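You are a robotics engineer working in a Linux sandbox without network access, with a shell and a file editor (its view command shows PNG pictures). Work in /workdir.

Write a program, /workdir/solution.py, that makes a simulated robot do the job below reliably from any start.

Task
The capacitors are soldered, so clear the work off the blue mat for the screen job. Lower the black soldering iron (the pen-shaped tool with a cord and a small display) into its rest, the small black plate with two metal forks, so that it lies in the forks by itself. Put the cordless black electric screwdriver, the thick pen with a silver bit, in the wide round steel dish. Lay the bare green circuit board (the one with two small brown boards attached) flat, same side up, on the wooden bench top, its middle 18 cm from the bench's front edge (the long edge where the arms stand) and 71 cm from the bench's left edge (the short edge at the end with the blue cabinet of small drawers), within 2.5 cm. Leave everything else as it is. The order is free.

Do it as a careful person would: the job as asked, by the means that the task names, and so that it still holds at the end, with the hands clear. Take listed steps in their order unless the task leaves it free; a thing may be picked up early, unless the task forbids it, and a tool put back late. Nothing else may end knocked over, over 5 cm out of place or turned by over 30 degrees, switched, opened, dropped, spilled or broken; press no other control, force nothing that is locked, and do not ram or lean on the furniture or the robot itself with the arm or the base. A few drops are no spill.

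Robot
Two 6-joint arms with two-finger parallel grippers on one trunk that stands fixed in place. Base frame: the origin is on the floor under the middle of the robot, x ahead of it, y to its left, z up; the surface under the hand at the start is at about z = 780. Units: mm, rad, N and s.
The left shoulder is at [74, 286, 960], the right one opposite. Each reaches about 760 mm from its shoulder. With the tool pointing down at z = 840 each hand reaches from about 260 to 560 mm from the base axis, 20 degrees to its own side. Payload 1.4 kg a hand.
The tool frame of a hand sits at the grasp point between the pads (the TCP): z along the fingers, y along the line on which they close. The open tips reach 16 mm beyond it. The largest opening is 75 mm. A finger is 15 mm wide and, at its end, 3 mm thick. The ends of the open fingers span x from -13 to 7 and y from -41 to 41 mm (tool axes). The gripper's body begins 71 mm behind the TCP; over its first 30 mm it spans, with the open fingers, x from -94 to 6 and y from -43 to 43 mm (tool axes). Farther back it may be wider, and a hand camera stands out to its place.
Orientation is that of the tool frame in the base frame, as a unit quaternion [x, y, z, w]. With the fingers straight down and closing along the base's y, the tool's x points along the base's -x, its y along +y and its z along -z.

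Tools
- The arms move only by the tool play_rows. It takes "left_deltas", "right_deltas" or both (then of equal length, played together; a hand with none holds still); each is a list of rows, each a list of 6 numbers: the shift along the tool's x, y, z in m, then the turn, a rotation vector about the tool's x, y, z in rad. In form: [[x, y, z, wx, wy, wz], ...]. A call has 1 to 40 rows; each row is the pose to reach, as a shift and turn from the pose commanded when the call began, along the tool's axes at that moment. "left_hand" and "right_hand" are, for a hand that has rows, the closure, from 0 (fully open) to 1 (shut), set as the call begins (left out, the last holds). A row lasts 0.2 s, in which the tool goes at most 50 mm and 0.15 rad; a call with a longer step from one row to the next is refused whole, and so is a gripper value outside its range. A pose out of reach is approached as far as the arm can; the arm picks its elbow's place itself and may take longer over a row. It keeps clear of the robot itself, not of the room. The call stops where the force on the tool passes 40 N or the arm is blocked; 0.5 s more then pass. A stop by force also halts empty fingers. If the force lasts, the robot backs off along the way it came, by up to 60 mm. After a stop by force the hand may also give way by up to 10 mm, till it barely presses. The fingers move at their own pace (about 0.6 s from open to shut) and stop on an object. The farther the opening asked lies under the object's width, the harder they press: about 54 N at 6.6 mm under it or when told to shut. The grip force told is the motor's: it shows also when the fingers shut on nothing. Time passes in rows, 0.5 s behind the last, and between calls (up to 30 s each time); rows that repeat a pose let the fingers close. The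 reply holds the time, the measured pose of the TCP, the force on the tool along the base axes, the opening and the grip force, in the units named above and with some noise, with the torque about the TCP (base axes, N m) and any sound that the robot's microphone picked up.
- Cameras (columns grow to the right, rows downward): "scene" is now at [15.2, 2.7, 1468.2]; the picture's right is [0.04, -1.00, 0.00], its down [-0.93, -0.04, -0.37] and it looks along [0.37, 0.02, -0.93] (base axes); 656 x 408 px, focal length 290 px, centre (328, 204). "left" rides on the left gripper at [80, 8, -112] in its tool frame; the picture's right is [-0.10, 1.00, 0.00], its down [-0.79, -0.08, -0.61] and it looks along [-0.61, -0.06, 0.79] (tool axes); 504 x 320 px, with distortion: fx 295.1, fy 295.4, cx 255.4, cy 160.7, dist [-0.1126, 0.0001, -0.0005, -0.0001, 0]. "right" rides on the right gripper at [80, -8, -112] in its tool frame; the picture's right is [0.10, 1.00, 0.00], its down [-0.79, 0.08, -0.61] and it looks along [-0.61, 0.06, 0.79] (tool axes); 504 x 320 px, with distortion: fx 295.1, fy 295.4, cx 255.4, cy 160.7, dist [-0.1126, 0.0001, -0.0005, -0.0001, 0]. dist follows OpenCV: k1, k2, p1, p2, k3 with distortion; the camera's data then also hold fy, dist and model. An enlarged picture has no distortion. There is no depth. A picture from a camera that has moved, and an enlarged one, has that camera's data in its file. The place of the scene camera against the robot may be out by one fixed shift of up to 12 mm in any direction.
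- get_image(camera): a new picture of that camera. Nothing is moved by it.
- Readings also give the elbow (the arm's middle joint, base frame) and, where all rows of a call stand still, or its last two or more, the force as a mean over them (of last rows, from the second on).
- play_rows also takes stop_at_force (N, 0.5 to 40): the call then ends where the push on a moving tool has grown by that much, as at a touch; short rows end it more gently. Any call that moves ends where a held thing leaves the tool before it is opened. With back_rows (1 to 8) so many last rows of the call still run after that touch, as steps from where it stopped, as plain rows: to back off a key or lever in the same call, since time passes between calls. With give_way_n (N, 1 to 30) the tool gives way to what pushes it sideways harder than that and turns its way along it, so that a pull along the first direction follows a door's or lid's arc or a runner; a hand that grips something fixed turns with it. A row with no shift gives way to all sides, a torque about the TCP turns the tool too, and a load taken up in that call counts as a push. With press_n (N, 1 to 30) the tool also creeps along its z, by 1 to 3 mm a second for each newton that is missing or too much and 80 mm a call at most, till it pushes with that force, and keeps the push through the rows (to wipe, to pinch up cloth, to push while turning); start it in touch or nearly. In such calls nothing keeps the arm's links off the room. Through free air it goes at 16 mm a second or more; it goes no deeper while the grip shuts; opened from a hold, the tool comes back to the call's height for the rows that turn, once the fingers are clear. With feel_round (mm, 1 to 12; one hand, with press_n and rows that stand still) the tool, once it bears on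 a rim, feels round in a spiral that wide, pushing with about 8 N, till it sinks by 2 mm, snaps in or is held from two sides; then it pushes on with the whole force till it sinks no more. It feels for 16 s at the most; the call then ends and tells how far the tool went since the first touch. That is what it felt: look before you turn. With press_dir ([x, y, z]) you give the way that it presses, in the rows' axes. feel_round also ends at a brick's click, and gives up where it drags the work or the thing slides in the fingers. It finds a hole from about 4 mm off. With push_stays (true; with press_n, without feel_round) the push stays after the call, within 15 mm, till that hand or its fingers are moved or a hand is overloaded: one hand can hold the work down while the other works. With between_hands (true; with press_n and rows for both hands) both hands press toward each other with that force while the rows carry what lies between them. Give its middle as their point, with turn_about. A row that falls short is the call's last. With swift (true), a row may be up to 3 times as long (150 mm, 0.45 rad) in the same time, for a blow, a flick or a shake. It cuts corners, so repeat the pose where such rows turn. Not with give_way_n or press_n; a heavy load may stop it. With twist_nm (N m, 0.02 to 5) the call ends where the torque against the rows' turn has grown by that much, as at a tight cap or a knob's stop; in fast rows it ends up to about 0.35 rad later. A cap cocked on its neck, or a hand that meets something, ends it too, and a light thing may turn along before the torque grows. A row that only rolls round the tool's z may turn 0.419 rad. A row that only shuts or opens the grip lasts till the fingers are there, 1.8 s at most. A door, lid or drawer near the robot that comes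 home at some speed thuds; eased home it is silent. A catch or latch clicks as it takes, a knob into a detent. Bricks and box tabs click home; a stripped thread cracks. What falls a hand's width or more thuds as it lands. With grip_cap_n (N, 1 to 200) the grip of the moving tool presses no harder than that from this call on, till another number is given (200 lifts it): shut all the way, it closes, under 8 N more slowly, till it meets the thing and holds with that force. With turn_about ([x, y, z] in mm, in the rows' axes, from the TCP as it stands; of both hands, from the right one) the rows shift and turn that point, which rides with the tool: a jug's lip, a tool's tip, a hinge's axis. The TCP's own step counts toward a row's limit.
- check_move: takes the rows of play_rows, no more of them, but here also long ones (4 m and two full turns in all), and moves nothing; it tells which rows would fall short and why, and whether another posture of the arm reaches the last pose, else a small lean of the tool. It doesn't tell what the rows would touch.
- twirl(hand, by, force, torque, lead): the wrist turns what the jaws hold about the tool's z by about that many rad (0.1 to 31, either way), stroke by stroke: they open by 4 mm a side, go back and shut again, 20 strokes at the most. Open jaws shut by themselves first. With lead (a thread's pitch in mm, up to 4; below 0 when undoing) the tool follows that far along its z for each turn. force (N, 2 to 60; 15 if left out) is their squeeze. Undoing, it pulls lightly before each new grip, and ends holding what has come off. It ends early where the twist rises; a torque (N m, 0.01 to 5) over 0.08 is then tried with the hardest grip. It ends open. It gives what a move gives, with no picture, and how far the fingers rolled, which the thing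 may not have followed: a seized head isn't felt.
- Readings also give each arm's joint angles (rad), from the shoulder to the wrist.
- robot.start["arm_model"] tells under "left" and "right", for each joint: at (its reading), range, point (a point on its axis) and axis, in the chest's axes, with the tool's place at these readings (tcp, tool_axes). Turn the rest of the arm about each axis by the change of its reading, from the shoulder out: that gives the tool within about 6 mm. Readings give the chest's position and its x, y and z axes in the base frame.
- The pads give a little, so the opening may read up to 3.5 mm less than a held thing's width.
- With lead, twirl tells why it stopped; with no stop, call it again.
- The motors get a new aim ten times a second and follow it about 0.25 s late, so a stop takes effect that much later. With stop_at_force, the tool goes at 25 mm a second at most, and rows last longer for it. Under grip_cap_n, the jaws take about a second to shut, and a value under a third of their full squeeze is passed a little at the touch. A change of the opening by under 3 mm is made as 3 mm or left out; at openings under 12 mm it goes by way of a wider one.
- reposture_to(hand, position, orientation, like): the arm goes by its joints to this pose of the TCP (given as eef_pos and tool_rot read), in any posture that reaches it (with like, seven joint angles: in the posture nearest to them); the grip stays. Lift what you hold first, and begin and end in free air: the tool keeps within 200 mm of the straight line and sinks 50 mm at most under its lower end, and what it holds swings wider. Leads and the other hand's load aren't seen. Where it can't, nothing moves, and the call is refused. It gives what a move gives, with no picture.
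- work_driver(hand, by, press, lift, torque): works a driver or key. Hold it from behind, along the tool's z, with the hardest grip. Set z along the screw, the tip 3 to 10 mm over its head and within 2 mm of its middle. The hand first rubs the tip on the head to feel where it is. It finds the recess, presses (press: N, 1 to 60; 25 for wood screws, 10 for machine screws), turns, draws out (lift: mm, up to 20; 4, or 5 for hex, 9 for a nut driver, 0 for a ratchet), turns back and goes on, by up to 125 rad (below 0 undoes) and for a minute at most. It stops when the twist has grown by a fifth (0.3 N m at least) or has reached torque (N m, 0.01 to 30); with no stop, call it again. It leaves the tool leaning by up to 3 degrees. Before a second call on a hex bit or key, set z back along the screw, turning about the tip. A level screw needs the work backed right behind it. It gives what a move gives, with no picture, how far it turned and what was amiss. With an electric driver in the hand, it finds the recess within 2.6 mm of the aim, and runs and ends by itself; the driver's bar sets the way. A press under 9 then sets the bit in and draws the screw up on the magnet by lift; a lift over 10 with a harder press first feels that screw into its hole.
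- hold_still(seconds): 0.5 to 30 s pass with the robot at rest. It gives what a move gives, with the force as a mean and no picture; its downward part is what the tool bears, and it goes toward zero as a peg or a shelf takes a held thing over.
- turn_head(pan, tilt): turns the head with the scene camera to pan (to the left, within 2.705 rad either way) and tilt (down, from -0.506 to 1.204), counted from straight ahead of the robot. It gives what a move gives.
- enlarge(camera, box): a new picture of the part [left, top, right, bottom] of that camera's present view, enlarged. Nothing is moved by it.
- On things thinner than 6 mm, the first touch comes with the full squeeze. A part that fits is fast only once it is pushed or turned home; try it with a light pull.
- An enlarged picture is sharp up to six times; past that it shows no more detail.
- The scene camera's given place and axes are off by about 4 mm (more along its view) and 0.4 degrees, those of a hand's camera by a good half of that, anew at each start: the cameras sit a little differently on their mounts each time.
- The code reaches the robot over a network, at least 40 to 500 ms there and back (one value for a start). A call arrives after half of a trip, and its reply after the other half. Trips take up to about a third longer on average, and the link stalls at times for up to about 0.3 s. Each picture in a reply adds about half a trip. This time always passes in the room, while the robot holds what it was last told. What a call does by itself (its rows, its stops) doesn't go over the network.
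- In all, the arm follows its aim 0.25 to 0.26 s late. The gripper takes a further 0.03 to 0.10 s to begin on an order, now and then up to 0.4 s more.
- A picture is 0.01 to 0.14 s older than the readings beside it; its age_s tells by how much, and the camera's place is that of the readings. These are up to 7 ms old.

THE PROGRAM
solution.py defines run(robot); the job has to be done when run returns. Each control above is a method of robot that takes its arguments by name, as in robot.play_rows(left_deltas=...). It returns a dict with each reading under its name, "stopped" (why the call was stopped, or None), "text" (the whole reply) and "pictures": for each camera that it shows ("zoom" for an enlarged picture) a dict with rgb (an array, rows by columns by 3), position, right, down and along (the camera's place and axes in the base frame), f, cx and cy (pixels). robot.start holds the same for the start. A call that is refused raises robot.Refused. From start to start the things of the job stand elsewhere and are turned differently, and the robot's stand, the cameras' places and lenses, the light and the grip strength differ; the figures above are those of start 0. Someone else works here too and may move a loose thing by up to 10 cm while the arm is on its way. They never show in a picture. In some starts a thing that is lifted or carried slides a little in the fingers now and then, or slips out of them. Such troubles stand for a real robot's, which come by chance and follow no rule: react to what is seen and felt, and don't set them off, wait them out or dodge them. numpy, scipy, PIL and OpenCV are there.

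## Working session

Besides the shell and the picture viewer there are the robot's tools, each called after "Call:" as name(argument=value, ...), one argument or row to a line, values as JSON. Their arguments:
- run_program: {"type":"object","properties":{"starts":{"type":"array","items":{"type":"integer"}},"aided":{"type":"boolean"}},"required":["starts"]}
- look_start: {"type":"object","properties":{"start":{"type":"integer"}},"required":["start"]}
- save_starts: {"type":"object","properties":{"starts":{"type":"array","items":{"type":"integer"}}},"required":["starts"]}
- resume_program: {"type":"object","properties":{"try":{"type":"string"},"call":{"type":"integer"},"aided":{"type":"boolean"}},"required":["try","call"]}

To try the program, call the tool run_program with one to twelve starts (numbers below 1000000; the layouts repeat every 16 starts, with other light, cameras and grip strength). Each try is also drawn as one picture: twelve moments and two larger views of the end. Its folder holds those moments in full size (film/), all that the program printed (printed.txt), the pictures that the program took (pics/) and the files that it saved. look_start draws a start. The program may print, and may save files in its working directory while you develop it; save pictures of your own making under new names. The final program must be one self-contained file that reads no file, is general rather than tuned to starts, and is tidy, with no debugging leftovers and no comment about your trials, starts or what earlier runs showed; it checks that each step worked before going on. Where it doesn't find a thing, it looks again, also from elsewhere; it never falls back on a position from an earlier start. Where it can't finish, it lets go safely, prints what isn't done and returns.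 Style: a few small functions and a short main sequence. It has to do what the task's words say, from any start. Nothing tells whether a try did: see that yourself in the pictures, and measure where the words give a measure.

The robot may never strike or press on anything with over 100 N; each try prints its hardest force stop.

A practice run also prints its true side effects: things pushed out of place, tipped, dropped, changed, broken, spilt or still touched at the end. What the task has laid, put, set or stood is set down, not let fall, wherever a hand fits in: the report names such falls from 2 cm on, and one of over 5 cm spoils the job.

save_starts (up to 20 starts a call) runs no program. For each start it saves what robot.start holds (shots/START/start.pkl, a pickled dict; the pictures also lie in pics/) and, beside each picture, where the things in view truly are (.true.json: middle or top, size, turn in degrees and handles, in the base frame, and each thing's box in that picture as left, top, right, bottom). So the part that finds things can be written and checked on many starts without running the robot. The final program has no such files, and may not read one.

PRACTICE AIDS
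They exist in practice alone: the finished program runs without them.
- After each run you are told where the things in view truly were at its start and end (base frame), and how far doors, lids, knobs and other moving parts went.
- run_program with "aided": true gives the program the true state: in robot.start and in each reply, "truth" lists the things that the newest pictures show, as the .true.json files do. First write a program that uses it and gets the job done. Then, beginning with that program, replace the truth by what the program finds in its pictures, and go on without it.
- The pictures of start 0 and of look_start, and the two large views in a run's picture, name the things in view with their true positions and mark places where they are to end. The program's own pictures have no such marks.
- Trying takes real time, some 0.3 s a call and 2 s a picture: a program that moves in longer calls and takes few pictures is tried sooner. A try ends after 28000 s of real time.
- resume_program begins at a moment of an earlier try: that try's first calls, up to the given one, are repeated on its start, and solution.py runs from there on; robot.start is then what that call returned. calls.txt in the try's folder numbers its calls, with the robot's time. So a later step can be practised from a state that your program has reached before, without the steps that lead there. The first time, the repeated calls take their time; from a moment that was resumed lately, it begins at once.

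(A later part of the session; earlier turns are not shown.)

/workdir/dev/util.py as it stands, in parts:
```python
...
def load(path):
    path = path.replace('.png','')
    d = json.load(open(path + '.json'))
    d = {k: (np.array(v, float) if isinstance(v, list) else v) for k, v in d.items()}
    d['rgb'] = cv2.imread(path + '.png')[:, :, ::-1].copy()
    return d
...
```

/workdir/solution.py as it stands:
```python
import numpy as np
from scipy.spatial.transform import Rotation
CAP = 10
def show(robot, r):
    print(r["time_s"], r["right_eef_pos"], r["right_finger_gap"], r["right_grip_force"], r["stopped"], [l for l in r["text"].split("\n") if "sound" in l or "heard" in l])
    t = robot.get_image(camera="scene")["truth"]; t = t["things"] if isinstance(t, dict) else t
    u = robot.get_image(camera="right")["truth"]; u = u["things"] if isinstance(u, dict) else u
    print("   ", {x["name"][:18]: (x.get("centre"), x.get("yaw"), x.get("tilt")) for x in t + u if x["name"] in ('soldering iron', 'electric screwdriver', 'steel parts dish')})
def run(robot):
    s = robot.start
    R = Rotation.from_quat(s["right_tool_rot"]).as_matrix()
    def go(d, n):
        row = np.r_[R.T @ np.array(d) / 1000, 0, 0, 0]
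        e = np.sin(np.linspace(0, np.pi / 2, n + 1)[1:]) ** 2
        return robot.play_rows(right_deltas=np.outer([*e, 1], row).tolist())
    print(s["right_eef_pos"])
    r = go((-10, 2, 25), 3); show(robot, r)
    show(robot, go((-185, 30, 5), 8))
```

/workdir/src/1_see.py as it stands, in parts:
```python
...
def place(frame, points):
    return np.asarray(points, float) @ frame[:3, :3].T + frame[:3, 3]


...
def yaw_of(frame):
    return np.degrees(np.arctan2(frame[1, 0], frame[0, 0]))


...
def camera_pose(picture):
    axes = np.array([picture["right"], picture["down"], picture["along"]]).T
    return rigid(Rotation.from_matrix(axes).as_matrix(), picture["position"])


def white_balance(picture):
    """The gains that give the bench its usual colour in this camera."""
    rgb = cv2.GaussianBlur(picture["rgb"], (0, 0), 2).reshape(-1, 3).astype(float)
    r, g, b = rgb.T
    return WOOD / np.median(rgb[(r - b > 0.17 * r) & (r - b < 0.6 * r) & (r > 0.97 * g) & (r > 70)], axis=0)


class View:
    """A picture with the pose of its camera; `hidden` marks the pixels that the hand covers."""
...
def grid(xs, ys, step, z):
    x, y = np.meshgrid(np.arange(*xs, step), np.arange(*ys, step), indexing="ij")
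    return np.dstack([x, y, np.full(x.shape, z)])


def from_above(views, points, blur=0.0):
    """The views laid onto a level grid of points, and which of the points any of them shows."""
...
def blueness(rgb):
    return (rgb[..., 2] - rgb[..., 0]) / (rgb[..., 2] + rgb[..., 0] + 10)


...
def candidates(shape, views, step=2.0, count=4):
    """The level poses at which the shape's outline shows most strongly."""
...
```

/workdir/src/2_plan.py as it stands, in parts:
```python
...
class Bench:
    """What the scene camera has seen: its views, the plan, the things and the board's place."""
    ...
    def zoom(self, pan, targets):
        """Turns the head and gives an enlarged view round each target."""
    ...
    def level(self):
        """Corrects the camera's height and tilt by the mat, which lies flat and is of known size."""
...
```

```bash
cd /workdir && cat src/4_job.py; cat dev/build.sh dev/hook.py dev/final.py
```

```text
# ---------------------------------------------------------------- where the things go

FORK_TOP, IN_FORKS = TOP + 44, 32.0          # the second is the height of the iron's axis over the bench
RADIUS = {DISH: 75.0, REST: 60.0}
ROLLED = 30.0                                # from this angle on, the screwdriver counts as rolled over
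BOARD_CORNERS = [(47, -42), (47, 44), (-34, 44), (-80, 8), (-104, -48), (47, -42)]      # with the brown boards


def clearance(bench, points, holders=(DISH, REST)):
    """How far outside the dish and the rest the nearest of the points lies, seen from above."""
    gaps = [norm(np.atleast_2d(points)[:, :2] - bench.find(holder)[:2, 3], axis=1).min() - RADIUS[holder]
            for holder in holders if bench.find(holder) is not None]
    return min(gaps, default=np.inf)


def board_rim(frame):
    return place(frame, np.array(edge(GREEN, *[(x, y, 0) for x, y in BOARD_CORNERS], spacing=8))[:, :3])


def board_goals(bench, frame):
    """Poses at the board's place that keep it off other things, the least turned first."""
    if bench.spot is None:
        bench.measure_spot()
    points = place(pose((*bench.spot, TOP)), grid((-150, 150), (-150, 150), 1.0, 0.0))
    free = is_wood(from_above(bench.views, points, 1.0)[0]).astype(np.uint8)
    covered = board_rim(frame @ np.diag([1.15, 1.15, 1, 1]))[:, :2] - bench.spot + 150
    cv2.fillConvexPoly(free, covered[:, ::-1].astype(np.int32), 1)
    room = cv2.distanceTransform(cv2.morphologyEx(free, cv2.MORPH_CLOSE, np.ones((7, 7))), cv2.DIST_L2, 3)
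    goals = []
    for turn, shift in itertools.product(range(-180, 180, 15), [(0, 0), (8, 0), (-8, 0), (0, 8), (0, -8)]):
        goal = pose((*(bench.spot + shift), BOARD.height - 2), yaw_of(frame) + turn)
        cells = (board_rim(goal)[:, :2] - bench.spot + 150).astype(int)
        gap = min(room[cells[:, 0], cells[:, 1]].min(), clearance(bench, board_rim(goal)), 15)
        if gap > 2:
            goals.append((abs(turn) / 30 + norm(shift) / 2 - gap, goal))
    return [goal for _, goal in sorted(goals, key=lambda entry: entry[0])]


def iron_goals(bench, frame):
    """The pose with the handle on both forks, the cord staying on its side and the tip clear of the dish."""
    rest = bench.find(REST)
    rest = rest @ pose(yaw=0 if rest[:3, 0] @ frame[:3, 0] > 0 else 180)
    goals = [rest @ pose((along, 0, IN_FORKS)) for along in (-26, -23, -20, -17)]
    return [max(goals, key=lambda goal: min(clearance(bench, place(goal, (-107, 0, 0)), [DISH]), 10))]


def leaning_in(dish, yaw):
    """The screwdriver is longer than the dish is wide: its rear end lies on the bottom and its front on the rim."""
    return pose(dish[:3, 3], yaw) @ pose((58, 0, 17.5), pitch=15) @ pose((-91.5, 0, 0))


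def screwdriver_goals(bench, frame):
    """Poses in the dish whose overhanging bit is clear of the rest and the iron, the least turned first."""
    goals = [leaning_in(bench.find(DISH), yaw_of(frame) + turn) for turn in sorted(range(-180, 180, 15), key=abs)]
    return [goal for goal in goals if clearance(bench, place(goal, (-109, 0, 0)), [REST]) > 10]


# ---------------------------------------------------------------- whether they are there

def board_is_placed(bench):
    frame = bench.find(BOARD)
    return frame is not None and bench.spot is not None and norm(frame[:2, 3] - bench.spot) < 14


def iron_is_placed(bench):
    rest = bench.find(REST)
    if rest is None:
        return False
    guesses = [rest @ pose(yaw=turn) @ pose((along, 0, IN_FORKS)) for turn in (0, 180) for along in (-38, -26, -14)]
    frame, share = best_fit(IRON, guesses, bench.views, LEVEL)
    forks = place(inverse(frame) @ rest, [(-36, 0, 0), (36, 0, 0)])
    LOG('iron placed?', forks.ravel(), share)
    return share > 0.38 and np.abs(forks[:, 1]).max() < 7 and -35 < forks[:, 0].min() < 12


def in_dish(bench):
    """The screwdriver's pose, if it lies in the dish, else None."""
    dish = bench.find(DISH)
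    if dish is None:
        return None
    shifts = [pose((along, aside, 0)) for along in (-14, -7, 0, 7) for aside in range(-24, 25, 4)]
    guesses = [leaning_in(dish, yaw) @ shift for yaw in range(0, 360, 3) for shift in shifts]
    frame, share = best_fit(SCREWDRIVER, bluest(guesses, bench.views), bench.views, LEVEL, 7)
    LOG('screwdriver placed?', frame[:3, 3], yaw_of(frame), np.degrees(np.arcsin(frame[2, 0])), share)
    return frame if share > 0.38 and clearance(bench, place(frame, (86, 0, 0)), [DISH]) < 0 else None


def screwdriver_is_placed(bench):
    return in_dish(bench) is not None


def screwdriver_is_unrolled(bench):
    frame = in_dish(bench)
    return frame is None or abs(roll_of(frame, bench.views)) < ROLLED


# ---------------------------------------------------------------- picking and placing

TRIES = 9


class Job:
    """One piece of work on a thing.

    The fingertips go to one of the `spots` in the thing's frame, open to `opening` and close across `width`.
    """

    def __init__(self, title, work, is_done, shape, spots, width, opening, goals=None, holder=None):
        self.title, self.work, self.is_done, self.shape = title, work, is_done, shape
        self.width, self.opening, self.goals, self.holder = width, opening, goals, holder
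        self.spots = itertools.cycle(spots)
        self.spot, self.round = next(self.spots), shape is not BOARD
        self.tries, self.under_way = 0, False

    def hold(self, turn, pitch, roll):
        """The hand's pose in the thing's frame."""
        fingertip = pose(self.spot, turn + (0 if self.round else 90)) @ pose((-5, 0, 0))
        return fingertip @ pointing(0, pitch, roll) @ inverse(pose(FINGERTIP))

    def is_held(self, arm):
        return self.width - 5 < arm.gap < self.width + 4

    def is_due(self, bench):
        """A thing that was taken but not set down is taken again, even if it has fallen onto its place."""
        return self.tries < TRIES and (self.under_way or not self.is_done(bench))


def look_for(arms, bench, shape):
    """The thing's pose from the survey or, failing that, from the hands' cameras over the bench."""
    for x, arm in itertools.product((430, 300), arms):
        if bench.find(shape) is None:
            arm.go(pose((x, 120 * arm.sign, TOP + 200)) @ pointing(-25 * arm.sign, 25))
            arm.grip(FULL_OPENING)
            bench.find(shape, [arm.look_at(bench.plan)])
            arm.park()
    require(bench.find(shape) is not None, f"the {shape.name} was not found")
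    return bench.find(shape)


def backed(hand, by):
    """The hand drawn back so that its camera has in view what the fingers would grip."""
    return hand @ pose((0.25 * max(by - 25, 0), 0, -by))


def lifted(hand, by):
    """The hand raised, and drawn in a little so that the arm does not stretch farther."""
    return shifted(hand, (*(-0.25 * by * unit(hand[:2, 3])), by))


def can_work(arm, bench, hand, margin):
    """Whether the arm reaches the pose and the air above it, with its camera clear of the things on the bench."""
    camera = (hand @ arm.mount)[:3, 3]
    if camera[2] < TOP + 52 or np.hypot(max(clearance(bench, camera), 0), max(camera[2] - FORK_TOP, 0)) < 30:
        return False
    if not all(map(arm.reaches, (hand, lifted(hand, 60), backed(hand, 70)), (margin, margin / 2, 0))):
        return False
    return arm.passes([lifted(hand, 60), shifted(hand, (-10, 0, -12)), backed(hand, 25), lifted(backed(hand, 25), 45)])


def choose_grip(arms, bench, job, frame):
    """The arm and the most upright grip with which the thing can be both taken and put down, and where it goes."""
    goals = job.goals(bench, frame)
    require(goals, "its place is not free")
    rolls = (0, 8, -8, 16, -16, 24, -24) if job.round else (0,)
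    grips = sorted(itertools.product((0, 180), range(4, 47, 3), rolls),
                   key=lambda grip: abs(grip[1] - 10) + 2 * abs(grip[2]) + 30 * (job.round and not grip[0]))
    for margin, (turn, pitch, roll), arm in itertools.product((0.36, 0.16), grips, arms):
        if can_work(arm, bench, frame @ job.hold(turn, pitch, roll), margin):
            for goal in goals:
                if can_work(arm, bench, goal @ job.hold(turn, pitch, 0), margin):
                    LOG('choose', arm.side, margin, turn, pitch, roll, goal[:3, 3], yaw_of(goal))
                    return arm, (turn, pitch, roll), goal
    raise Trouble("no hand reaches it")


def refit(job, frame, view):
    """The thing's pose as the hand's camera sees it; a rod keeps its height and its place along its axis."""
    frame, share = fit(job.shape, frame, [view], LEVEL * [0.02 if job.round else 1, 1, 1, 1, 1, 1], 7)
    LOG('refit', frame[:3, 3], yaw_of(frame), np.degrees(np.arcsin(frame[2, 0])), share); SHOW(view, job.shape, frame)
    require(share > job.shape.enough, "it is not where it was seen")
    return frame


def sight(arm, bench, job, frame, grip):
    """Brings the hand over the thing and gives its pose; a rod's height comes from both cameras."""
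    arm.go(backed(frame @ job.hold(*grip), 85))
    arm.grip(job.opening)
    view = arm.look_at(bench.plan)
    if job.round:
        guesses = [propped(frame, bench.views[0].camera, lifts) for lifts in itertools.product((0, 18, 36), repeat=2)]
        frame, _ = best_fit(job.shape, guesses, [view], RAISED, helpers=bench.views)
    return refit(job, frame, view)


def take(arm, bench, job, frame, grip):
    """Closes the fingers on the thing, after a last look from just above it."""
    for by in (55, 38, 27):
        arm.step(backed(frame @ job.hold(*grip), by))
    hand = refit(job, frame, arm.look_at(bench.plan)) @ job.hold(*grip)
    arm.move(backed(hand, 22))
    left = arm.creep(hand)
    LOG('down', left); SHOW(arm.look())
    if left > 4.5:
        job.spot = next(job.spots)
        raise Trouble("the fingers met something on their way down")
    arm.step(arm.pose)
    arm.grip(0)
    require(job.is_held(arm), "it is not between the fingers")


def way_over(bench, job, start, goal):
    """The thing's poses on the way to above its goal, no higher than the things in between call for."""
    rims = [board_rim(twisted(start, part * twist_to(start, goal))) for part in np.linspace(0, 1, 9)]
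    height = TOP + 38 if not job.round and clearance(bench, np.vstack(rims)) > 12 else FORK_TOP + 27
    return [lifted(start, 18), lifted(start, max(height - start[2, 3], 22)), pose((*goal[:2, 3], height), yaw_of(goal))]


def check_over_goal(arm, bench, job, held):
    """Makes sure that the dish or rest is still below; gives the thing's pose in the tool frame as it is now."""
    view = arm.look_at(bench.plan)
    slack = np.array([1, 0.01, 1, 0.01, 1, 0.01] if job.round else [0.01, 1, 1, 1, 0.01, 0.01])
    frame, share = fit(job.shape, arm.pose @ held, [view], slack)
    LOG('in hand', twist_to(np.eye(4), inverse(arm.pose @ held) @ frame) * [1, 1, 1, 57, 57, 57], share); SHOW(view, job.shape, frame)
    if share > 0.6:
        held = inverse(arm.pose) @ frame
    if job.holder:
        view.hide(place(arm.pose @ held, list(itertools.product((-60, 100), (-8, 8), (-4, 4)))))
        surveyed = bench.find(job.holder)
        holder, share = fit(job.holder, surveyed, [view], LEVEL / 4)
        LOG('holder', twist_to(bench.find(job.holder), holder) * [1, 1, 1, 57, 57, 57], share); SHOW(view, job.holder, holder)
        require(share > 0.33 and norm(holder[:3, 3] - surveyed[:3, 3]) < 8, f"the {job.holder.name} has been moved")
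    return held


def deliver(arm, bench, job, held, goal):
    """Lowers the held thing onto its goal or, if that cannot be done, back onto where it came from."""
    source, passed = arm.pose, []
    try:
        for stop in way_over(bench, job, source @ held, goal):
            passed.append(stop @ inverse(held))
            arm.step(passed[-1])
            require(job.is_held(arm), "it has slipped out of the fingers")
        hand = goal @ inverse(check_over_goal(arm, bench, job, held))
        arm.move(shifted(hand, (0, 0, 22)))
        left = arm.creep(shifted(hand, (0, 0, -12)))
        LOG('put down: height', left - 12); SHOW(arm.look(), job.shape, arm.pose @ held)
        require(job.is_held(arm), "it has slipped out of the fingers")
        require(3 < left < 24, "it did not come to rest at the height of its place")
    except Trouble:
        for stop in reversed(passed):
            if job.is_held(arm):
                with contextlib.suppress(Trouble):
                    arm.step(stop)
        if job.is_held(arm):
            arm.creep(lifted(source, -30))
        raise


def withdraw(arm, job):
    """Lets go, draws the fingers out and parks the hand."""
    with contextlib.suppress(Trouble):
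        arm.step(arm.pose)
    arm.grip(job.opening)
    hand = arm.pose
    for stop in (backed(hand, 7), backed(hand, 25), lifted(backed(hand, 25), 50)):
        with contextlib.suppress(Trouble):
            arm.step(stop)
    SHOW(arm.look())
    with contextlib.suppress(Trouble):
        arm.park()


def transfer(arms, bench, job):
    if job.holder:
        look_for(arms, bench, job.holder)
    frame = look_for(arms, bench, job.shape)
    arm, grip, _ = choose_grip(arms, bench, job, frame)
    try:
        frame = sight(arm, bench, job, frame, grip)
        _, grip, goal = choose_grip([arm], bench, job, frame)
        take(arm, bench, job, frame, grip)
        job.under_way = True
        deliver(arm, bench, job, inverse(job.hold(*grip[:2], 0)), goal)
        job.under_way = False
    finally:
        withdraw(arm, job)


def choose_stroke(arms, bench, job, frame, turn):
    """The arm, its grip, and the first and last roll of the longest stroke toward a turn about the rod's axis."""
    for most, pitch, middle, arm in itertools.product((70, 50, 30), (4, -5, 13, 22), (0, 12, -12), arms):
        rolls = middle + np.clip(turn, -most, most) * np.array([-0.5, 0.5])
        if all(can_work(arm, bench, frame @ pose(roll=roll) @ job.hold(180, pitch, 0), 0.16) for roll in rolls):
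            LOG('stroke', arm.side, pitch, rolls)
            return arm, (180, pitch, 0), rolls
    raise Trouble("no hand reaches it")


def roll_back(arms, bench, job):
    """Turns the screwdriver toward the right way up, where it lies in the dish."""
    frame = in_dish(bench)
    arm, grip, (first, last) = choose_stroke(arms, bench, job, frame, -roll_of(frame, bench.views))
    try:
        take(arm, bench, job, sight(arm, bench, job, frame, grip) @ pose(roll=first), grip)
        axis = arm.pose @ inverse(job.hold(*grip))
        for part in (0.5, 1):
            arm.step(axis @ pose(roll=part * (last - first)) @ job.hold(*grip))
        arm.creep(shifted(arm.pose, (0, 0, -10)))
        SHOW(arm.look())
    finally:
        withdraw(arm, job)


# ---------------------------------------------------------------- the main sequence

def list_jobs():
    return [Job("lay the circuit board on the bench", transfer, board_is_placed,
                BOARD, [(-17.4, y, 1) for y in (3, 12, -6)], 22, 37, board_goals),
            Job("lower the soldering iron into its rest", transfer, iron_is_placed,
                IRON, [(x, 0, -8.5) for x in (14, 27, 6)], 15, 28, iron_goals, REST),
            Job("put the screwdriver in the dish", transfer, screwdriver_is_placed,
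                SCREWDRIVER, [(x, 0, -6.5) for x in (10, 5, 25)], 16, 28, screwdriver_goals, DISH),
            Job("leave the screwdriver the right way up", roll_back, screwdriver_is_unrolled,
                SCREWDRIVER, [(x, 0, -9) for x in (12, 20)], 16, 32)]


def prepare(robot):
    """Moves the arms out of the scene camera's view, surveys the bench and calibrates both hands."""
    arms, bench = [Arm(robot, "right"), Arm(robot, "left")], Bench(robot)
    first = [(arm.view(robot.start["pictures"][arm.side]), arm.joints) for arm in arms]
    for arm in arms:
        with contextlib.suppress(Trouble):
            arm.park()
        arm.find_fingers()
    bench.survey()
    for arm, (view, joints) in zip(arms, first):
        arm.locate(bench.plan, view, joints)
    return arms, bench


def attempt(arms, bench, job):
    """Goes at the job once, then surveys the bench to see what has come of it."""
    job.tries += 1
    try:
        job.work(arms, bench, job)
    except Trouble as why:
        LOG('TROUBLE', why)
        print(f"Could not {job.title} yet: {why}.")
    bench.survey()


def run(robot):
    arms, bench = prepare(robot)
    jobs = list_jobs()
    while job := next((job for job in jobs if job.is_due(bench)), None):
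        LOG('JOB', job.title)
        attempt(arms, bench, job)
    for job in jobs:
        if not job.is_done(bench):
            print(f"Not done: {job.title}.")
#!/bin/bash
# dev build: sources + hooks -> solution.py
cd /workdir && cat src/*.py dev/hook.py > solution.py && python3 -c "import solution" && rm -rf __pycache__


# ======== dev hooks
import time as _time, traceback as _tb
np.set_printoptions(precision=1, suppress=True, linewidth=220)
_log = None
_shown = [0]
_calls = [0]


def LOG(*a):
    if _log is None:
        return
    _log.write('%3d ' % _calls[0] + ' '.join('%.2f' % x if isinstance(x, (float, np.floating)) else str(x) for x in a) + '\n')
    _log.flush()


def SHOW(view, *items):
    if _log is None:
        return
    k = 1.5
    im = cv2.resize(view.rgb.clip(0, 255).astype(np.uint8)[:, :, ::-1], None, fx=k, fy=k, interpolation=cv2.INTER_CUBIC)
    hid = cv2.resize(view.hidden, None, fx=k, fy=k, interpolation=cv2.INTER_NEAREST)
    cv2.drawContours(im, cv2.findContours(hid, cv2.RETR_LIST, cv2.CHAIN_APPROX_SIMPLE)[0], -1, (255, 0, 255), 1)
    for shape, frame in zip(items[::2], items[1::2]):
        for p in (view.pixels(shape.outline(frame, view)) + 0.5) * k - 0.5:
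            if abs(p).max() < 1e4:
                cv2.circle(im, (int(round(p[0])), int(round(p[1]))), 1, (0, 0, 255), -1)
    cv2.imwrite('show_%02d_c%03d.jpg' % (_shown[0], _calls[0]), im)
    np.savez('view_%02d_c%03d.npz' % (_shown[0], _calls[0]), rgb=view.rgb.clip(0, 255).astype(np.uint8), hidden=np.packbits(view.hidden), camera=view.camera, focal=view.focal,
             centre=view.centre, bend=view.bend, frames=np.array(items[1::2]), names=np.array([s.name for s in items[::2]]))
    _shown[0] += 1


class _Spy:
    def __init__(s, robot):
        s._r, s.start, s.Refused = robot, robot.start, robot.Refused
        s._raw = open('raw.txt', 'w')
        s._seen = {}

    def __getattr__(s, name):
        def call(**kw):
            r = getattr(s._r, name)(**kw)
            _calls[0] += 1
            if name in ('get_image', 'enlarge') and r.get('truth'):
                t = r['truth']
                t = t['things'] if isinstance(t, dict) else t
                now = {x['name']: (x.get('centre'), x.get('yaw'), x.get('tilt')) for x in t if x['name'] in ('soldering iron', 'electric screwdriver', 'green circuit board', 'steel parts dish', 'soldering iron rest', 'wire nippers')}
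                new = {k: v for k, v in now.items() if s._seen.get(k) != v}
                s._seen.update(new)
                if new:
                    LOG('  TRUTH', new)
            if name == 'play_rows':
                side = 'left' if 'left_deltas' in kw else 'right'
                s._raw.write(repr((_calls[0], side, kw[side + '_deltas'][-1], r[side + '_eef_pos'], r[side + '_tool_rot'], r[side + '_joint angles'],
                                   r[side + '_wrist_force'], r[side + '_finger_gap'], r[side + '_grip_force'], r['stopped'], r['time_s'])) + '\n')
                s._raw.flush()
                if r['stopped'] or 'sound' in r['text'] or 'short' in r['text']:
                    LOG('!! TEXT', ' | '.join(l for l in r['text'].split('\n') if not l.startswith(('left_', 'right_', 'chest', 'head', 'time'))))
            return r
        return call


_run = run


def run(robot):
    global _log
    _log = open('log.txt', 'w')
    t = _time.time()
    try:
        _run(_Spy(robot))
    except Exception:
        LOG(_tb.format_exc())
        raise
    LOG('real time', _time.time() - t, 'cpu', _time.process_time())
#!/usr/bin/env python3
"""final build: sources without LOG/SHOW -> solution.py"""
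import glob, re, ast, sys
text = ''.join(open(f).read() for f in sorted(glob.glob('/workdir/src/*.py')))
out = []
for line in text.split('\n'):
    if re.match(r'\s*(LOG|SHOW)\(', line):
        continue
    assert 'LOG(' not in line and 'SHOW(' not in line, line
    out.append(line)
text = '\n'.join(out)
tree = ast.parse(text)
names = [n.id for n in ast.walk(tree) if isinstance(n, ast.Name)] + [n.attr for n in ast.walk(tree) if isinstance(n, ast.Attribute)]
for n in ast.walk(tree):
    if isinstance(n, (ast.FunctionDef, ast.ClassDef)) and n.name not in names and not n.name.startswith('__') and n.name != 'run':
        print('unused def', n.name)
for n in set(names):
    if names.count(n) == 1:
        stores = [m for m in ast.walk(tree) if (isinstance(m, ast.Name) and m.id == n or isinstance(m, ast.Attribute) and m.attr == n) and isinstance(m.ctx, ast.Store)]
        if stores: print('stored only', n, stores[0].lineno)
open(sys.argv[1] if len(sys.argv) > 1 else '/workdir/solution.py', 'w').write(text)
print(len(out), 'lines; longest', max(map(len, out)))
```

```bash
cd /workdir && python3 dev/final.py && md5sum solution.py final_v1.py; ls runs runs/017 runs/017/* | head -100; cat dev/off.py dev/t21.py dev/pics.py
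```

```text
1042 lines; longest 120
40a0ef21735f7c3be3f771c678736846  solution.py
40a0ef21735f7c3be3f771c678736846  final_v1.py
runs:
002_start1
003_start0
004_start0
005_start0
005_start1
005_start13
005_start15
005_start2
005_start3
005_start4
005_start5
005_start6
005_start7
005_start8
005_start9
006_start0
007_start1
008_start1
009_start1
010_start0
010_start10
010_start6
010_start8
011_start0
012_start10
012_start13
012_start2
012_start5
012_start6
012_start8
013_start10
013_start13
013_start2
013_start4
013_start5
013_start8
014_start11
014_start12
014_start14
014_start15
014_start16
014_start17
014_start22
014_start3
014_start7
014_start9
015_start28
015_start32
015_start33
015_start35
015_start38
015_start7
016_start41
016_start42
016_start43
016_start44
016_start45
016_start46
017_start1008
017_start1009
017_start1010
017_start1011
017_start1012
017_start1013
017_start1014
017_start1015
017_start1016
017_start1017
018_start1011
019_start1011
020_start1011
021_start1011
022_start1011
023_start1011
import sys,json,glob,time,pickle; sys.path.insert(0,'/workdir/dev')
from util import load
LOG=SHOW=lambda *a:None
for f in sorted(glob.glob('/workdir/src/*.py')): exec(open(f).read())
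np.set_printoptions(precision=2,suppress=True,linewidth=200)
STARTS=[0,1,2,3,4,5,6,7,8,9,13,15]
def truth(i): return {t['name']:t for t in json.load(open(f'/workdir/runs/005_start{i}/truth.json'))}
def draw(view,items,k=2,crop=None):
    im=cv2.resize(view.rgb.clip(0,255).astype(np.uint8)[:,:,::-1],None,fx=k,fy=k,interpolation=cv2.INTER_CUBIC)
    hid=cv2.resize(view.hidden,None,fx=k,fy=k,interpolation=cv2.INTER_NEAREST)
    cv2.drawContours(im,cv2.findContours(hid,cv2.RETR_LIST,cv2.CHAIN_APPROX_SIMPLE)[0],-1,(255,0,255),1)
    for shape,frame in items:
        for p in (view.pixels(shape.outline(frame,view))+0.5)*k-0.5:
            if abs(p).max()<1e4: cv2.circle(im,(int(round(p[0])),int(round(p[1]))),1,(0,0,255),-1)
    return im
def tiles(i,sl=slice(0,4)):
    g=white_balance(load(f'/workdir/runs/005_start{i}/pics/000_scene'))
    return [View(p,g,camera_pose(p)) for p in map(load,sorted(glob.glob(f'/workdir/runs/005_start{i}/pics/*zoom.png'))[sl])]
def calibrated(i):
    "scene views (4 tiles + 3 zooms) shifted into the true frame by the mat"
    import os
    V=tiles(i,slice(0,7)); T=truth(i); o=np.array(T['green circuit board']['centre'])-[560,37,789]
    fn=f'/workdir/v/cam{i}.npy'
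    if not os.path.exists(fn):
        m,s=search(MAT,V[:4],np.array([20,20,20,.01,.01,5]),count=1)
        y=(yaw_of(m)+90)%180-90
        np.save(fn,pose([622+o[0],4+o[1],MAT.height])@inverse(pose(m[:3,3],y))@V[0].camera)
    for v in V: v.camera=np.load(fn)@inverse(tiles0[i])@v.camera
    return V,T,o
class _T0(dict):
    def __missing__(s,i):
        s[i]=tiles(i,slice(0,1))[0].camera; return s[i]
tiles0=_T0()
def hands(i,side):
    fs=sorted(glob.glob(f'/workdir/runs/005_start{i}/pics/*_{side}.png')); g=white_balance(load(fs[1]))
    return [View(p,g,camera_pose(p)) for p in map(load,fs)]
def search(shape,views,slack=LEVEL): return best_fit(shape,candidates(shape,views),views,slack)
exec(open('/workdir/dev/off.py').read())
def bench_of(r,back=0):
    g=white_balance(load(r+'/pics/000_scene'))
    Z=[p for p in map(load,sorted(glob.glob(r+'/pics/*zoom.png'))) if p['f']<1000]
    B=Bench.__new__(Bench); B.views=[View(p,g,camera_pose(p)) for p in Z[:4]]; B.mount=np.eye(4); B.level(); B.found={}; B.gains=g
    B.views=[View(p,g,camera_pose(p)@B.mount) for p in Z[len(Z)-4*back-4:len(Z)-4*back]]
    return B
def dots(V,shape,frame,box,k=3):
    view=V[1]
    im=cv2.resize(view.rgb.clip(0,255).astype(np.uint8)[:,:,::-1],None,fx=k,fy=k,interpolation=cv2.INTER_CUBIC)
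    view=max(V,key=lambda v:find_edges(shape,frame,v,2.5)[3].mean())
    im=cv2.resize(view.rgb.clip(0,255).astype(np.uint8)[:,:,::-1],None,fx=k,fy=k,interpolation=cv2.INTER_CUBIC)
    pix,nrm,drop,seen=find_edges(shape,frame,view,2.5)
    P=view.pixels(shape.outline(frame,view)); miss=((P-pix)*nrm).sum(1)
    for p,d,m,s in zip((P+.5)*k-.5,drop,miss,seen):
        if s: cv2.circle(im,(int(round(p[0])),int(round(p[1]))),2,(0,255,0) if d>.18 and abs(m)<1.6 else (0,0,255) if d>.18 else (255,0,255),-1)
    c=((view.pixels(frame[:3,3])+.5)*k).astype(int); im=cv2.copyMakeBorder(im,*[box]*4,cv2.BORDER_CONSTANT)
    return im[c[1]:c[1]+2*box,c[0]:c[0]+2*box]
if __name__=='__main__':
    ims=[]
    for r in sys.argv[1:]:
        B=bench_of(r); dish=B.find(DISH)
        R=[(y,)+fit(SCREWDRIVER,leaning_in(dish,y),B.views,RAISED/3,10) for y in range(-160,-100,10)]
        print(r,[(y,round(s,2)) for y,f,s in R])
        ims.append(dots(B.views,SCREWDRIVER,max(R,key=lambda x:x[2])[1],270,2))
    cv2.imwrite('v/a.png',np.hstack(ims))
import sys,cv2,glob,numpy as np
r=sys.argv[1]; ims=[]
for n in sys.argv[2:]:
    f=glob.glob(r+'/pics/%03d_*.png'%int(n))[0]; im=cv2.imread(f); im=cv2.resize(im,(640,400),interpolation=cv2.INTER_CUBIC)
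    cv2.putText(im,f.split('/')[-1],(4,18),0,.6,(0,0,255),2); ims.append(im)
while len(ims)%2: ims.append(ims[0]*0)
cv2.imwrite('/workdir/v/a.png',np.vstack([np.hstack(ims[i:i+2]) for i in range(0,len(ims),2)]))ls: cannot access 'runs/017': No such file or directory
ls: cannot access 'runs/017/*': No such file or directory
```

View /workdir/start0/pics/000_scene.png

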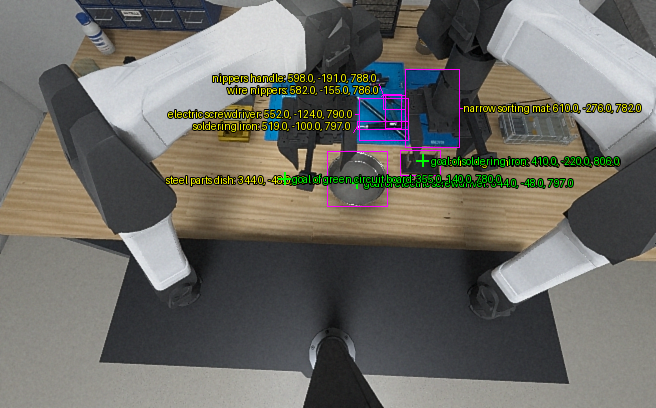

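```bash
cd /workdir && ls runs/017_start1016 && ls runs/017_start1016/pics | grep png | tr '\n' ' ' && cat runs/017_start1016/printed.txt && python3 dev/pics.py runs/017_start1016 70 71 72 73
```

```text
calls.txt
film
film.png
pics
printed.txt
solution.py
000_left.png 000_right.png 000_scene.png 004_right.png 008_left.png 010_scene.png 011_zoom.png 012_zoom.png 013_zoom.png 014_zoom.png 017_scene.png 018_zoom.png 026_left.png 033_left.png 048_left.png 069_scene.png 070_zoom.png 071_zoom.png 072_zoom.png 073_zoom.png 081_right.png 088_right.png 105_right.png 124_scene.png 125_zoom.png 126_zoom.png 127_zoom.png 128_zoom.png 131_scene.png 132_zoom.png 133_zoom.png 134_zoom.png 135_zoom.png 138_scene.png 139_zoom.png 140_zoom.png 141_zoom.png 142_zoom.png 145_scene.png 146_zoom.png 147_zoom.png 148_zoom.png 149_zoom.png 152_scene.png 153_zoom.png 154_zoom.png 155_zoom.png 156_zoom.png 159_scene.png 160_zoom.png 161_zoom.png 162_zoom.png 163_zoom.png 166_scene.png 167_zoom.png 168_zoom.png 169_zoom.png 170_zoom.png 173_scene.png 174_zoom.png 175_zoom.png 176_zoom.png 177_zoom.png 180_scene.png 181_zoom.png 182_zoom.png 183_zoom.png 184_zoom.png 186_scene.png 187_zoom.png 188_zoom.png 189_zoom.png 190_zoom.png Could not put the screwdriver in the dish yet: no hand reaches it.
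Could not put the screwdriver in the dish yet: no hand reaches it.
Could not put the screwdriver in the dish yet: no hand reaches it.
Could not put the screwdriver in the dish yet: no hand reaches it.
Could not put the screwdriver in the dish yet: no hand reaches it.
Could not put the screwdriver in the dish yet: no hand reaches it.
Could not put the screwdriver in the dish yet: no hand reaches it.
Could not put the screwdriver in the dish yet: no hand reaches it.
Could not put the screwdriver in the dish yet: no hand reaches it.
Not done: put the screwdriver in the dish.
```

View /workdir/v/a.png

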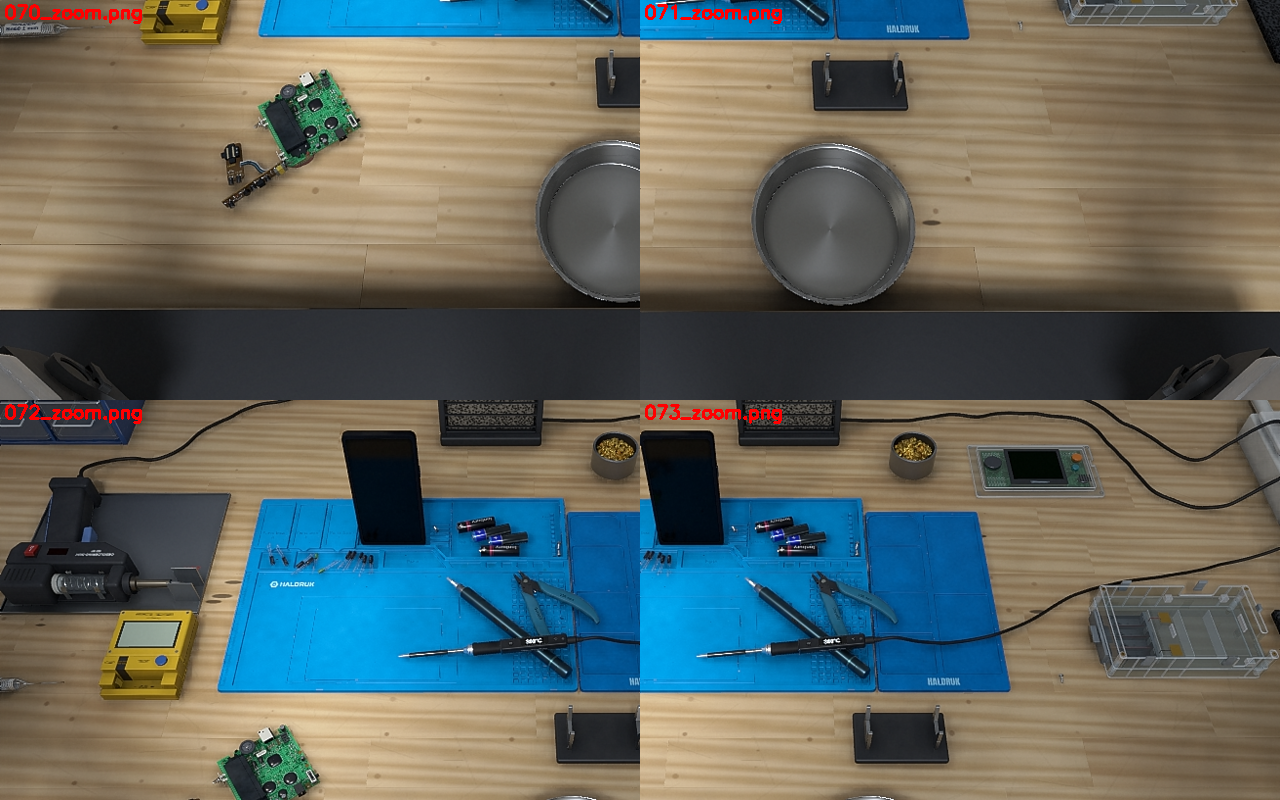

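```bash
cd /workdir && cat > dev/t27.py <<'EOF'
exec(open('/workdir/dev/off.py').read())
import os
def surveys(r):
    "all surveys of a run as Bench objects"
    g=white_balance(load(r+'/pics/000_scene'))
    fs=sorted(glob.glob(r+'/pics/*zoom.png'),key=lambda f:int(os.path.basename(f).split('_')[0]))
    ns=[int(os.path.basename(f).split('_')[0]) for f in fs]
    groups=[]; i=0
    while i<len(fs):
        if i+3<len(fs) and ns[i+3]==ns[i]+3: groups.append(fs[i:i+4]); i+=4
        else: i+=1
    mount=None
    for G in groups:
        Z=[load(f) for f in G]
        B=Bench.__new__(Bench); B.found={}; B.gains=g; B.spot=None; B.mount=np.eye(4)
        B.views=[View(p,g,camera_pose(p)) for p in Z]
        if mount is None: B.level(); mount=B.mount
        else:
            B.mount=mount
            for v in B.views: v.camera=v.camera@mount
        B.name=r.split('/')[-1]+':'+os.path.basename(G[0])[:3]
        yield B
def body(frame,views,x0,x1):
    pts=place(frame,grid((x0,x1),(-4,4.1),1.0,6.0))
    rgb,seen=from_above(views,pts,0.7)
    return rgb[seen]
if __name__=='__main__':
    for r in sys.argv[1:]:
        for k,B in enumerate(surveys(r)):
            if k>2: break
            for shape,(x0,x1) in ((IRON,(-15,85)),(SCREWDRIVER,(-74,86))):
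                R=[fit(shape,c,B.views,LEVEL) for c in candidates(shape,B.views)]
                R.sort(key=lambda x:-x[1])
                print(B.name,shape.name[:5],' | '.join('(%d,%d,%d) s%.2f h%.2f'%(*f[:2,3],yaw_of(f),s,np.median(blueness(body(f,B.views,x0,x1)))) for f,s in R[:4]))
EOF
python3 dev/t27.py runs/017_start1016 runs/017_start1008
```

```text
017_start1016:011 solde (521,7,-83) s0.88 h0.03 | (543,-21,43) s0.81 h0.28 | (562,-4,-134) s0.71 h0.26 | (517,45,-83) s0.52 h0.08
017_start1016:011 screw (548,-17,-134) s0.82 h0.27 | (539,-26,45) s0.60 h0.26 | (777,107,-173) s0.49 h0.43 | (765,106,6) s0.40 h0.44
017_start1016:070 solde (544,-21,43) s0.87 h0.29 | (521,7,-83) s0.80 h0.03 | (562,-4,-134) s0.70 h0.27 | (779,106,8) s0.48 h0.35
017_start1016:070 screw (548,-17,-134) s0.77 h0.27 | (539,-26,45) s0.67 h0.27 | (777,107,-173) s0.42 h0.62 | (765,106,6) s0.40 h0.63
017_start1016:125 solde (420,-37,-86) s0.60 h0.08 | (420,-37,-86) s0.57 h0.09 | (778,186,-164) s0.48 h0.65 | (779,106,8) s0.48 h0.35
017_start1016:125 screw (777,107,-173) s0.42 h0.62 | (765,106,6) s0.40 h0.63 | (815,112,-173) s0.40 h0.46 | (763,180,13) s0.36 h0.56
017_start1008:011 solde (517,-97,-84) s0.90 h0.03 | (569,-97,-134) s0.71 h0.26 | (855,-11,178) s0.51 h0.31 | (538,-127,45) s0.45 h0.28
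017_start1008:011 screw (544,-121,-135) s0.79 h0.27 | (536,-129,45) s0.58 h0.27 | (844,74,-174) s0.48 h0.28 | (761,67,5) s0.42 h0.46
017_start1008:072 solde (517,-97,-84) s0.93 h0.03 | (521,-136,96) s0.63 h0.04 | (848,-12,1) s0.61 h0.14 | (832,75,1) s0.56 h0.16
017_start1008:072 screw (544,-121,-135) s0.81 h0.27 | (835,73,-174) s0.49 h0.48 | (761,67,5) s0.49 h0.57 | (761,67,5) s0.49 h0.57
017_start1008:125 solde (562,-103,-135) s0.77 h0.27 | (845,76,1) s0.59 h0.10 | (840,-10,178) s0.49 h0.53 | (813,73,-173) s0.48 h0.60
017_start1008:125 screw (544,-121,-135) s0.94 h0.27 | (830,73,-174) s0.49 h0.49 | (543,-122,45) s0.49 h0.27 | (833,73,5) s0.48 h0.44
```

```bash
cd /workdir && python3 dev/pics.py runs/017_start1016 126 128 81 105
```

```text
(no output)
```

View /workdir/v/a.png

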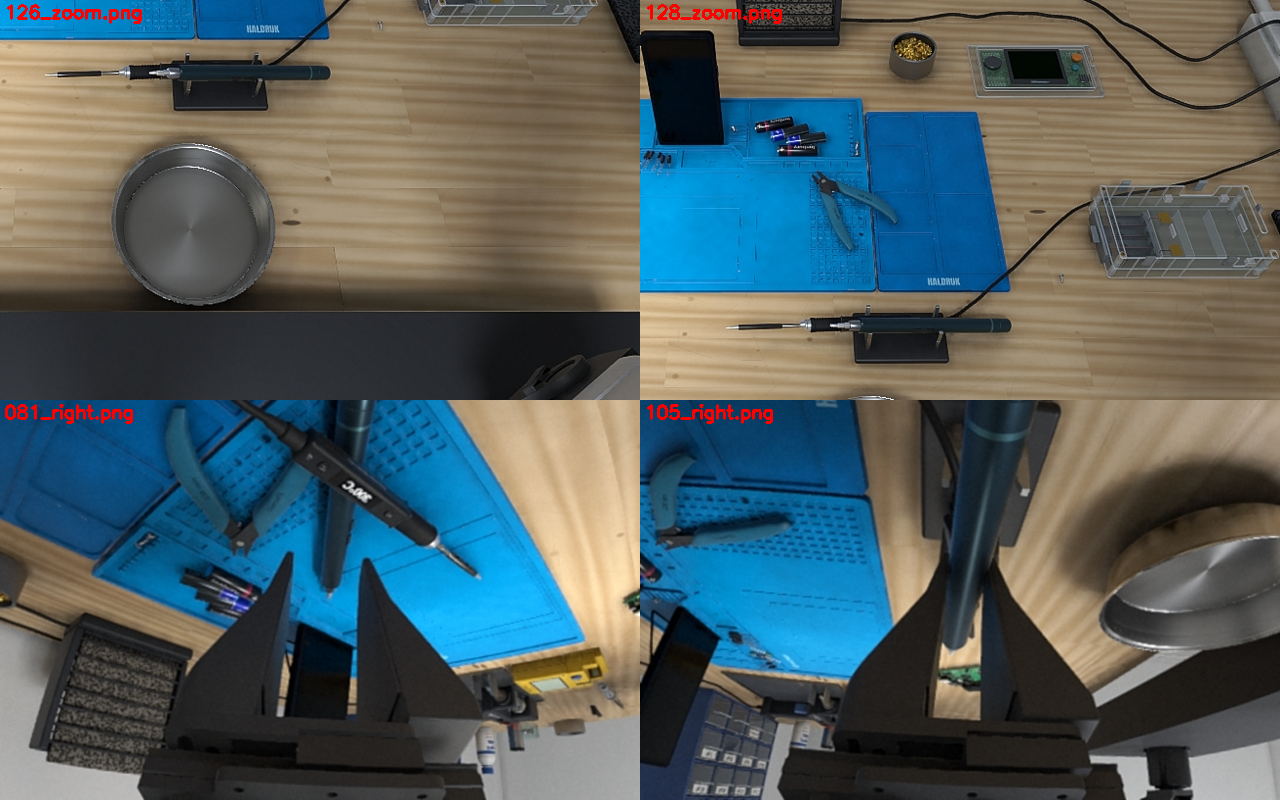

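```bash
cd /workdir && cat > dev/t28.py <<'EOF'
import sys
part=int(sys.argv[1]); sys.argv=sys.argv[:1]
src=open('/workdir/dev/t27.py').read().split("if __name__")[0]; exec(src)
cv2.setNumThreads(1)
runs=[r for r in sorted(glob.glob('/workdir/runs/01[2-7]_*'))]
out=[]
for r in runs[part::2]:
    for k,B in enumerate(surveys(r)):
        if k>6: break
        rec=dict(name=B.name,run=r,k=k,mount=B.mount)
        for shape in (IRON,SCREWDRIVER):
            rec[shape.name]=[fit(shape,c,B.views,LEVEL) for c in candidates(shape,B.views,count=6)]
        out.append(rec)
    pickle.dump(out,open(f'/workdir/v/cands{part}.pkl','wb'))
EOF
(OMP_NUM_THREADS=1 OPENBLAS_NUM_THREADS=1 python3 dev/t28.py 0 > v/t28_0.txt 2>&1 &) ; (OMP_NUM_THREADS=1 OPENBLAS_NUM_THREADS=1 python3 dev/t28.py 1 > v/t28_1.txt 2>&1 &) ; sleep 1
cat > dev/t29.py <<'EOF'
exec(open('/workdir/dev/off.py').read())
def npz(f):
    d=np.load(f); v=View.__new__(View); v.rgb=d['rgb'].astype(np.float32); v.hidden=np.unpackbits(d['hidden'])[:v.rgb.shape[0]*v.rgb.shape[1]].reshape(v.rgb.shape[:2]); v.camera=d['camera']; v.focal=d['focal']; v.centre=d['centre']; v.bend=float(d['bend'])
    return v,list(zip(d['names'],d['frames']))
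if __name__=='__main__':
    R={'soldering iron':[],'screwdriver':[]}
    for f in sorted(glob.glob('/workdir/runs/01[2-6]_*/view_*.npz')):
        d=np.load(f)
        if len(d['names']) and str(d['names'][0]) in R:
            v,it=npz(f); n,fr=it[0]
            pts=place(fr,grid((-15,85),(-3,3.1),1.0,0.0))
            rgb,seen=from_above([v],pts,0.7)
            if seen.sum()>100: R[str(n)].append((np.median(blueness(rgb[seen])),np.median(rgb[seen].max(-1)),f))
    for n,L in R.items():
        L.sort(); h=np.array([l[0] for l in L]); print(n,len(L),np.percentile(h,[0,2,10,50,90,98,100]),np.percentile([l[1] for l in L],[0,2,50,98,100]))
        for l in L[:4]+L[-4:]: print('   ',l)
EOF
python3 dev/t29.py
```

```text
soldering iron 159 [-0.05 -0.04 -0.02  0.01  0.03  0.04  0.05] [ 17.73  26.21  58.82 100.29 107.63]
    (np.float32(-0.048397757), np.float32(82.35428), '/workdir/runs/012_start10/view_06_c071.npz')
    (np.float32(-0.048036657), np.float32(86.90878), '/workdir/runs/013_start10/view_06_c069.npz')
    (np.float32(-0.038900137), np.float32(71.42294), '/workdir/runs/012_start10/view_14_c146.npz')
    (np.float32(-0.03550104), np.float32(50.311924), '/workdir/runs/012_start10/view_15_c152.npz')
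    (np.float32(0.044273738), np.float32(76.77681), '/workdir/runs/014_start17/view_06_c067.npz')
    (np.float32(0.044892624), np.float32(62.882683), '/workdir/runs/014_start17/view_07_c073.npz')
    (np.float32(0.046983957), np.float32(33.309597), '/workdir/runs/014_start12/view_10_c087.npz')
    (np.float32(0.053204264), np.float32(26.179852), '/workdir/runs/014_start12/view_11_c096.npz')
screwdriver 324 [-0.05  0.2   0.22  0.25  0.27  0.3   0.31] [ 30.9   37.12  58.11 124.43 133.46]
    (np.float32(-0.04635577), np.float32(105.57288), '/workdir/runs/016_start43/view_50_c416.npz')
    (np.float32(0.1731664), np.float32(40.01294), '/workdir/runs/016_start43/view_26_c220.npz')
    (np.float32(0.18555117), np.float32(47.054874), '/workdir/runs/014_start7/view_49_c455.npz')
    (np.float32(0.19006257), np.float32(40.33844), '/workdir/runs/013_start10/view_18_c150.npz')
    (np.float32(0.2985205), np.float32(41.4682), '/workdir/runs/013_start2/view_17_c148.npz')
    (np.float32(0.3015569), np.float32(39.166836), '/workdir/runs/016_start42/view_16_c139.npz')
    (np.float32(0.30298814), np.float32(50.817734), '/workdir/runs/016_start42/view_56_c442.npz')
    (np.float32(0.3063399), np.float32(48.339554), '/workdir/runs/016_start42/view_26_c209.npz')
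```

```bash
cd /workdir && cat runs/017_start1013/printed.txt; ls runs/017_start1013/pics | grep right.png | tr '\n' ' '; cat > dev/t30.py <<'EOF'
exec(open('/workdir/dev/t29.py').read().split("if __name__")[0])
ims=[]
for f in sys.argv[1:]:
    v,it=npz(f); n,fr=it[0]
    pts=place(fr,grid((-70,100),(-40,40),0.25,0)); pts[...,2]=TOP+8
    rgb,seen=from_above([v],pts,0.5); im=(rgb*seen[...,None]).clip(0,255).astype(np.uint8).transpose(1,0,2)[::-1,:,::-1].copy()
    for x in range(-60,100,20): cv2.line(im,((x+70)*4,0),((x+70)*4,12),(0,0,255),1); cv2.putText(im,str(x),((x+70)*4+2,24),0,.45,(0,0,255),1)
    for y in (-18,-14,14,18): cv2.line(im,(0,(40-y)*4),(680,(40-y)*4),(0,255,255),1)
    ims.append(im)
while len(ims)%2: ims.append(ims[0]*0)
cv2.imwrite('/workdir/v/a.png',np.vstack([np.hstack(ims[i:i+2]) for i in range(0,len(ims),2)]))
EOF
for r in 014_start3 014_start9 014_start11 014_start22 015_start32 015_start35; do grep -n "JOB put the screw" -A14 runs/$r/log.txt | grep refit | head -1 | cut -c1-80; done; ls runs/014_start3/view_* | tr '\n' ' '
```

```text
Could not lower the soldering iron into its rest yet: the move was stopped (stopped in row 5 (right hand): the held thing left the tool; the commanded pose is now the measured one).
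Could not put the screwdriver in the dish yet: the move was stopped (stopped in row 5 (right hand): the held thing left the tool; the commanded pose is now the measured one).
Could not put the screwdriver in the dish yet: the move was stopped (stopped in row 6 (right hand): the held thing left the tool; the commanded pose is now the measured one).
Could not put the screwdriver in the dish yet: the fingers met something on their way down.
Could not put the screwdriver in the dish yet: the fingers met something on their way down.
Could not put the screwdriver in the dish yet: the fingers met something on their way down.
Could not put the screwdriver in the dish yet: the fingers met something on their way down.
Could not put the screwdriver in the dish yet: the fingers met something on their way down.
Could not put the screwdriver in the dish yet: the fingers met something on their way down.
Could not put the screwdriver in the dish yet: the fingers met something on their way down.
Not done: put the screwdriver in the dish.
000_right.png 004_right.png 081_right.png 088_right.png 122_right.png 128_right.png 143_right.png 173_right.png 179_right.png 217_right.png 223_right.png 255_right.png 262_right.png 288_right.png 295_right.png 322_right.png 329_right.png 355_right.png 361_right.png 387_right.png 393_right.png 419_right.png 425_right.png 450_right.png 456_right.png runs/014_start3/view_00_c021.npz runs/014_start3/view_01_c027.npz runs/014_start3/view_02_c033.npz runs/014_start3/view_03_c039.npz runs/014_start3/view_04_c047.npz runs/014_start3/view_05_c053.npz runs/014_start3/view_06_c067.npz runs/014_start3/view_07_c073.npz runs/014_start3/view_08_c078.npz runs/014_start3/view_09_c084.npz runs/014_start3/view_10_c084.npz runs/014_start3/view_11_c092.npz runs/014_start3/view_12_c098.npz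 runs/014_start3/view_13_c112.npz runs/014_start3/view_14_c118.npz runs/014_start3/view_15_c125.npz runs/014_start3/view_16_c131.npz runs/014_start3/view_17_c131.npz runs/014_start3/view_18_c139.npz runs/014_start3/view_19_c145.npz 
```

```bash
cd /workdir && python3 dev/t30.py runs/014_start3/view_13_c112.npz runs/014_start3/view_14_c118.npz $(ls runs/014_start9/view_13*) $(ls runs/014_start11/view_13*) runs/014_start3/view_06_c067.npz runs/014_start3/view_07_c073.npz && cp v/a.png v/b.png && python3 dev/pics.py runs/017_start1013 255 262 288 295
```

```text
(no output)
```

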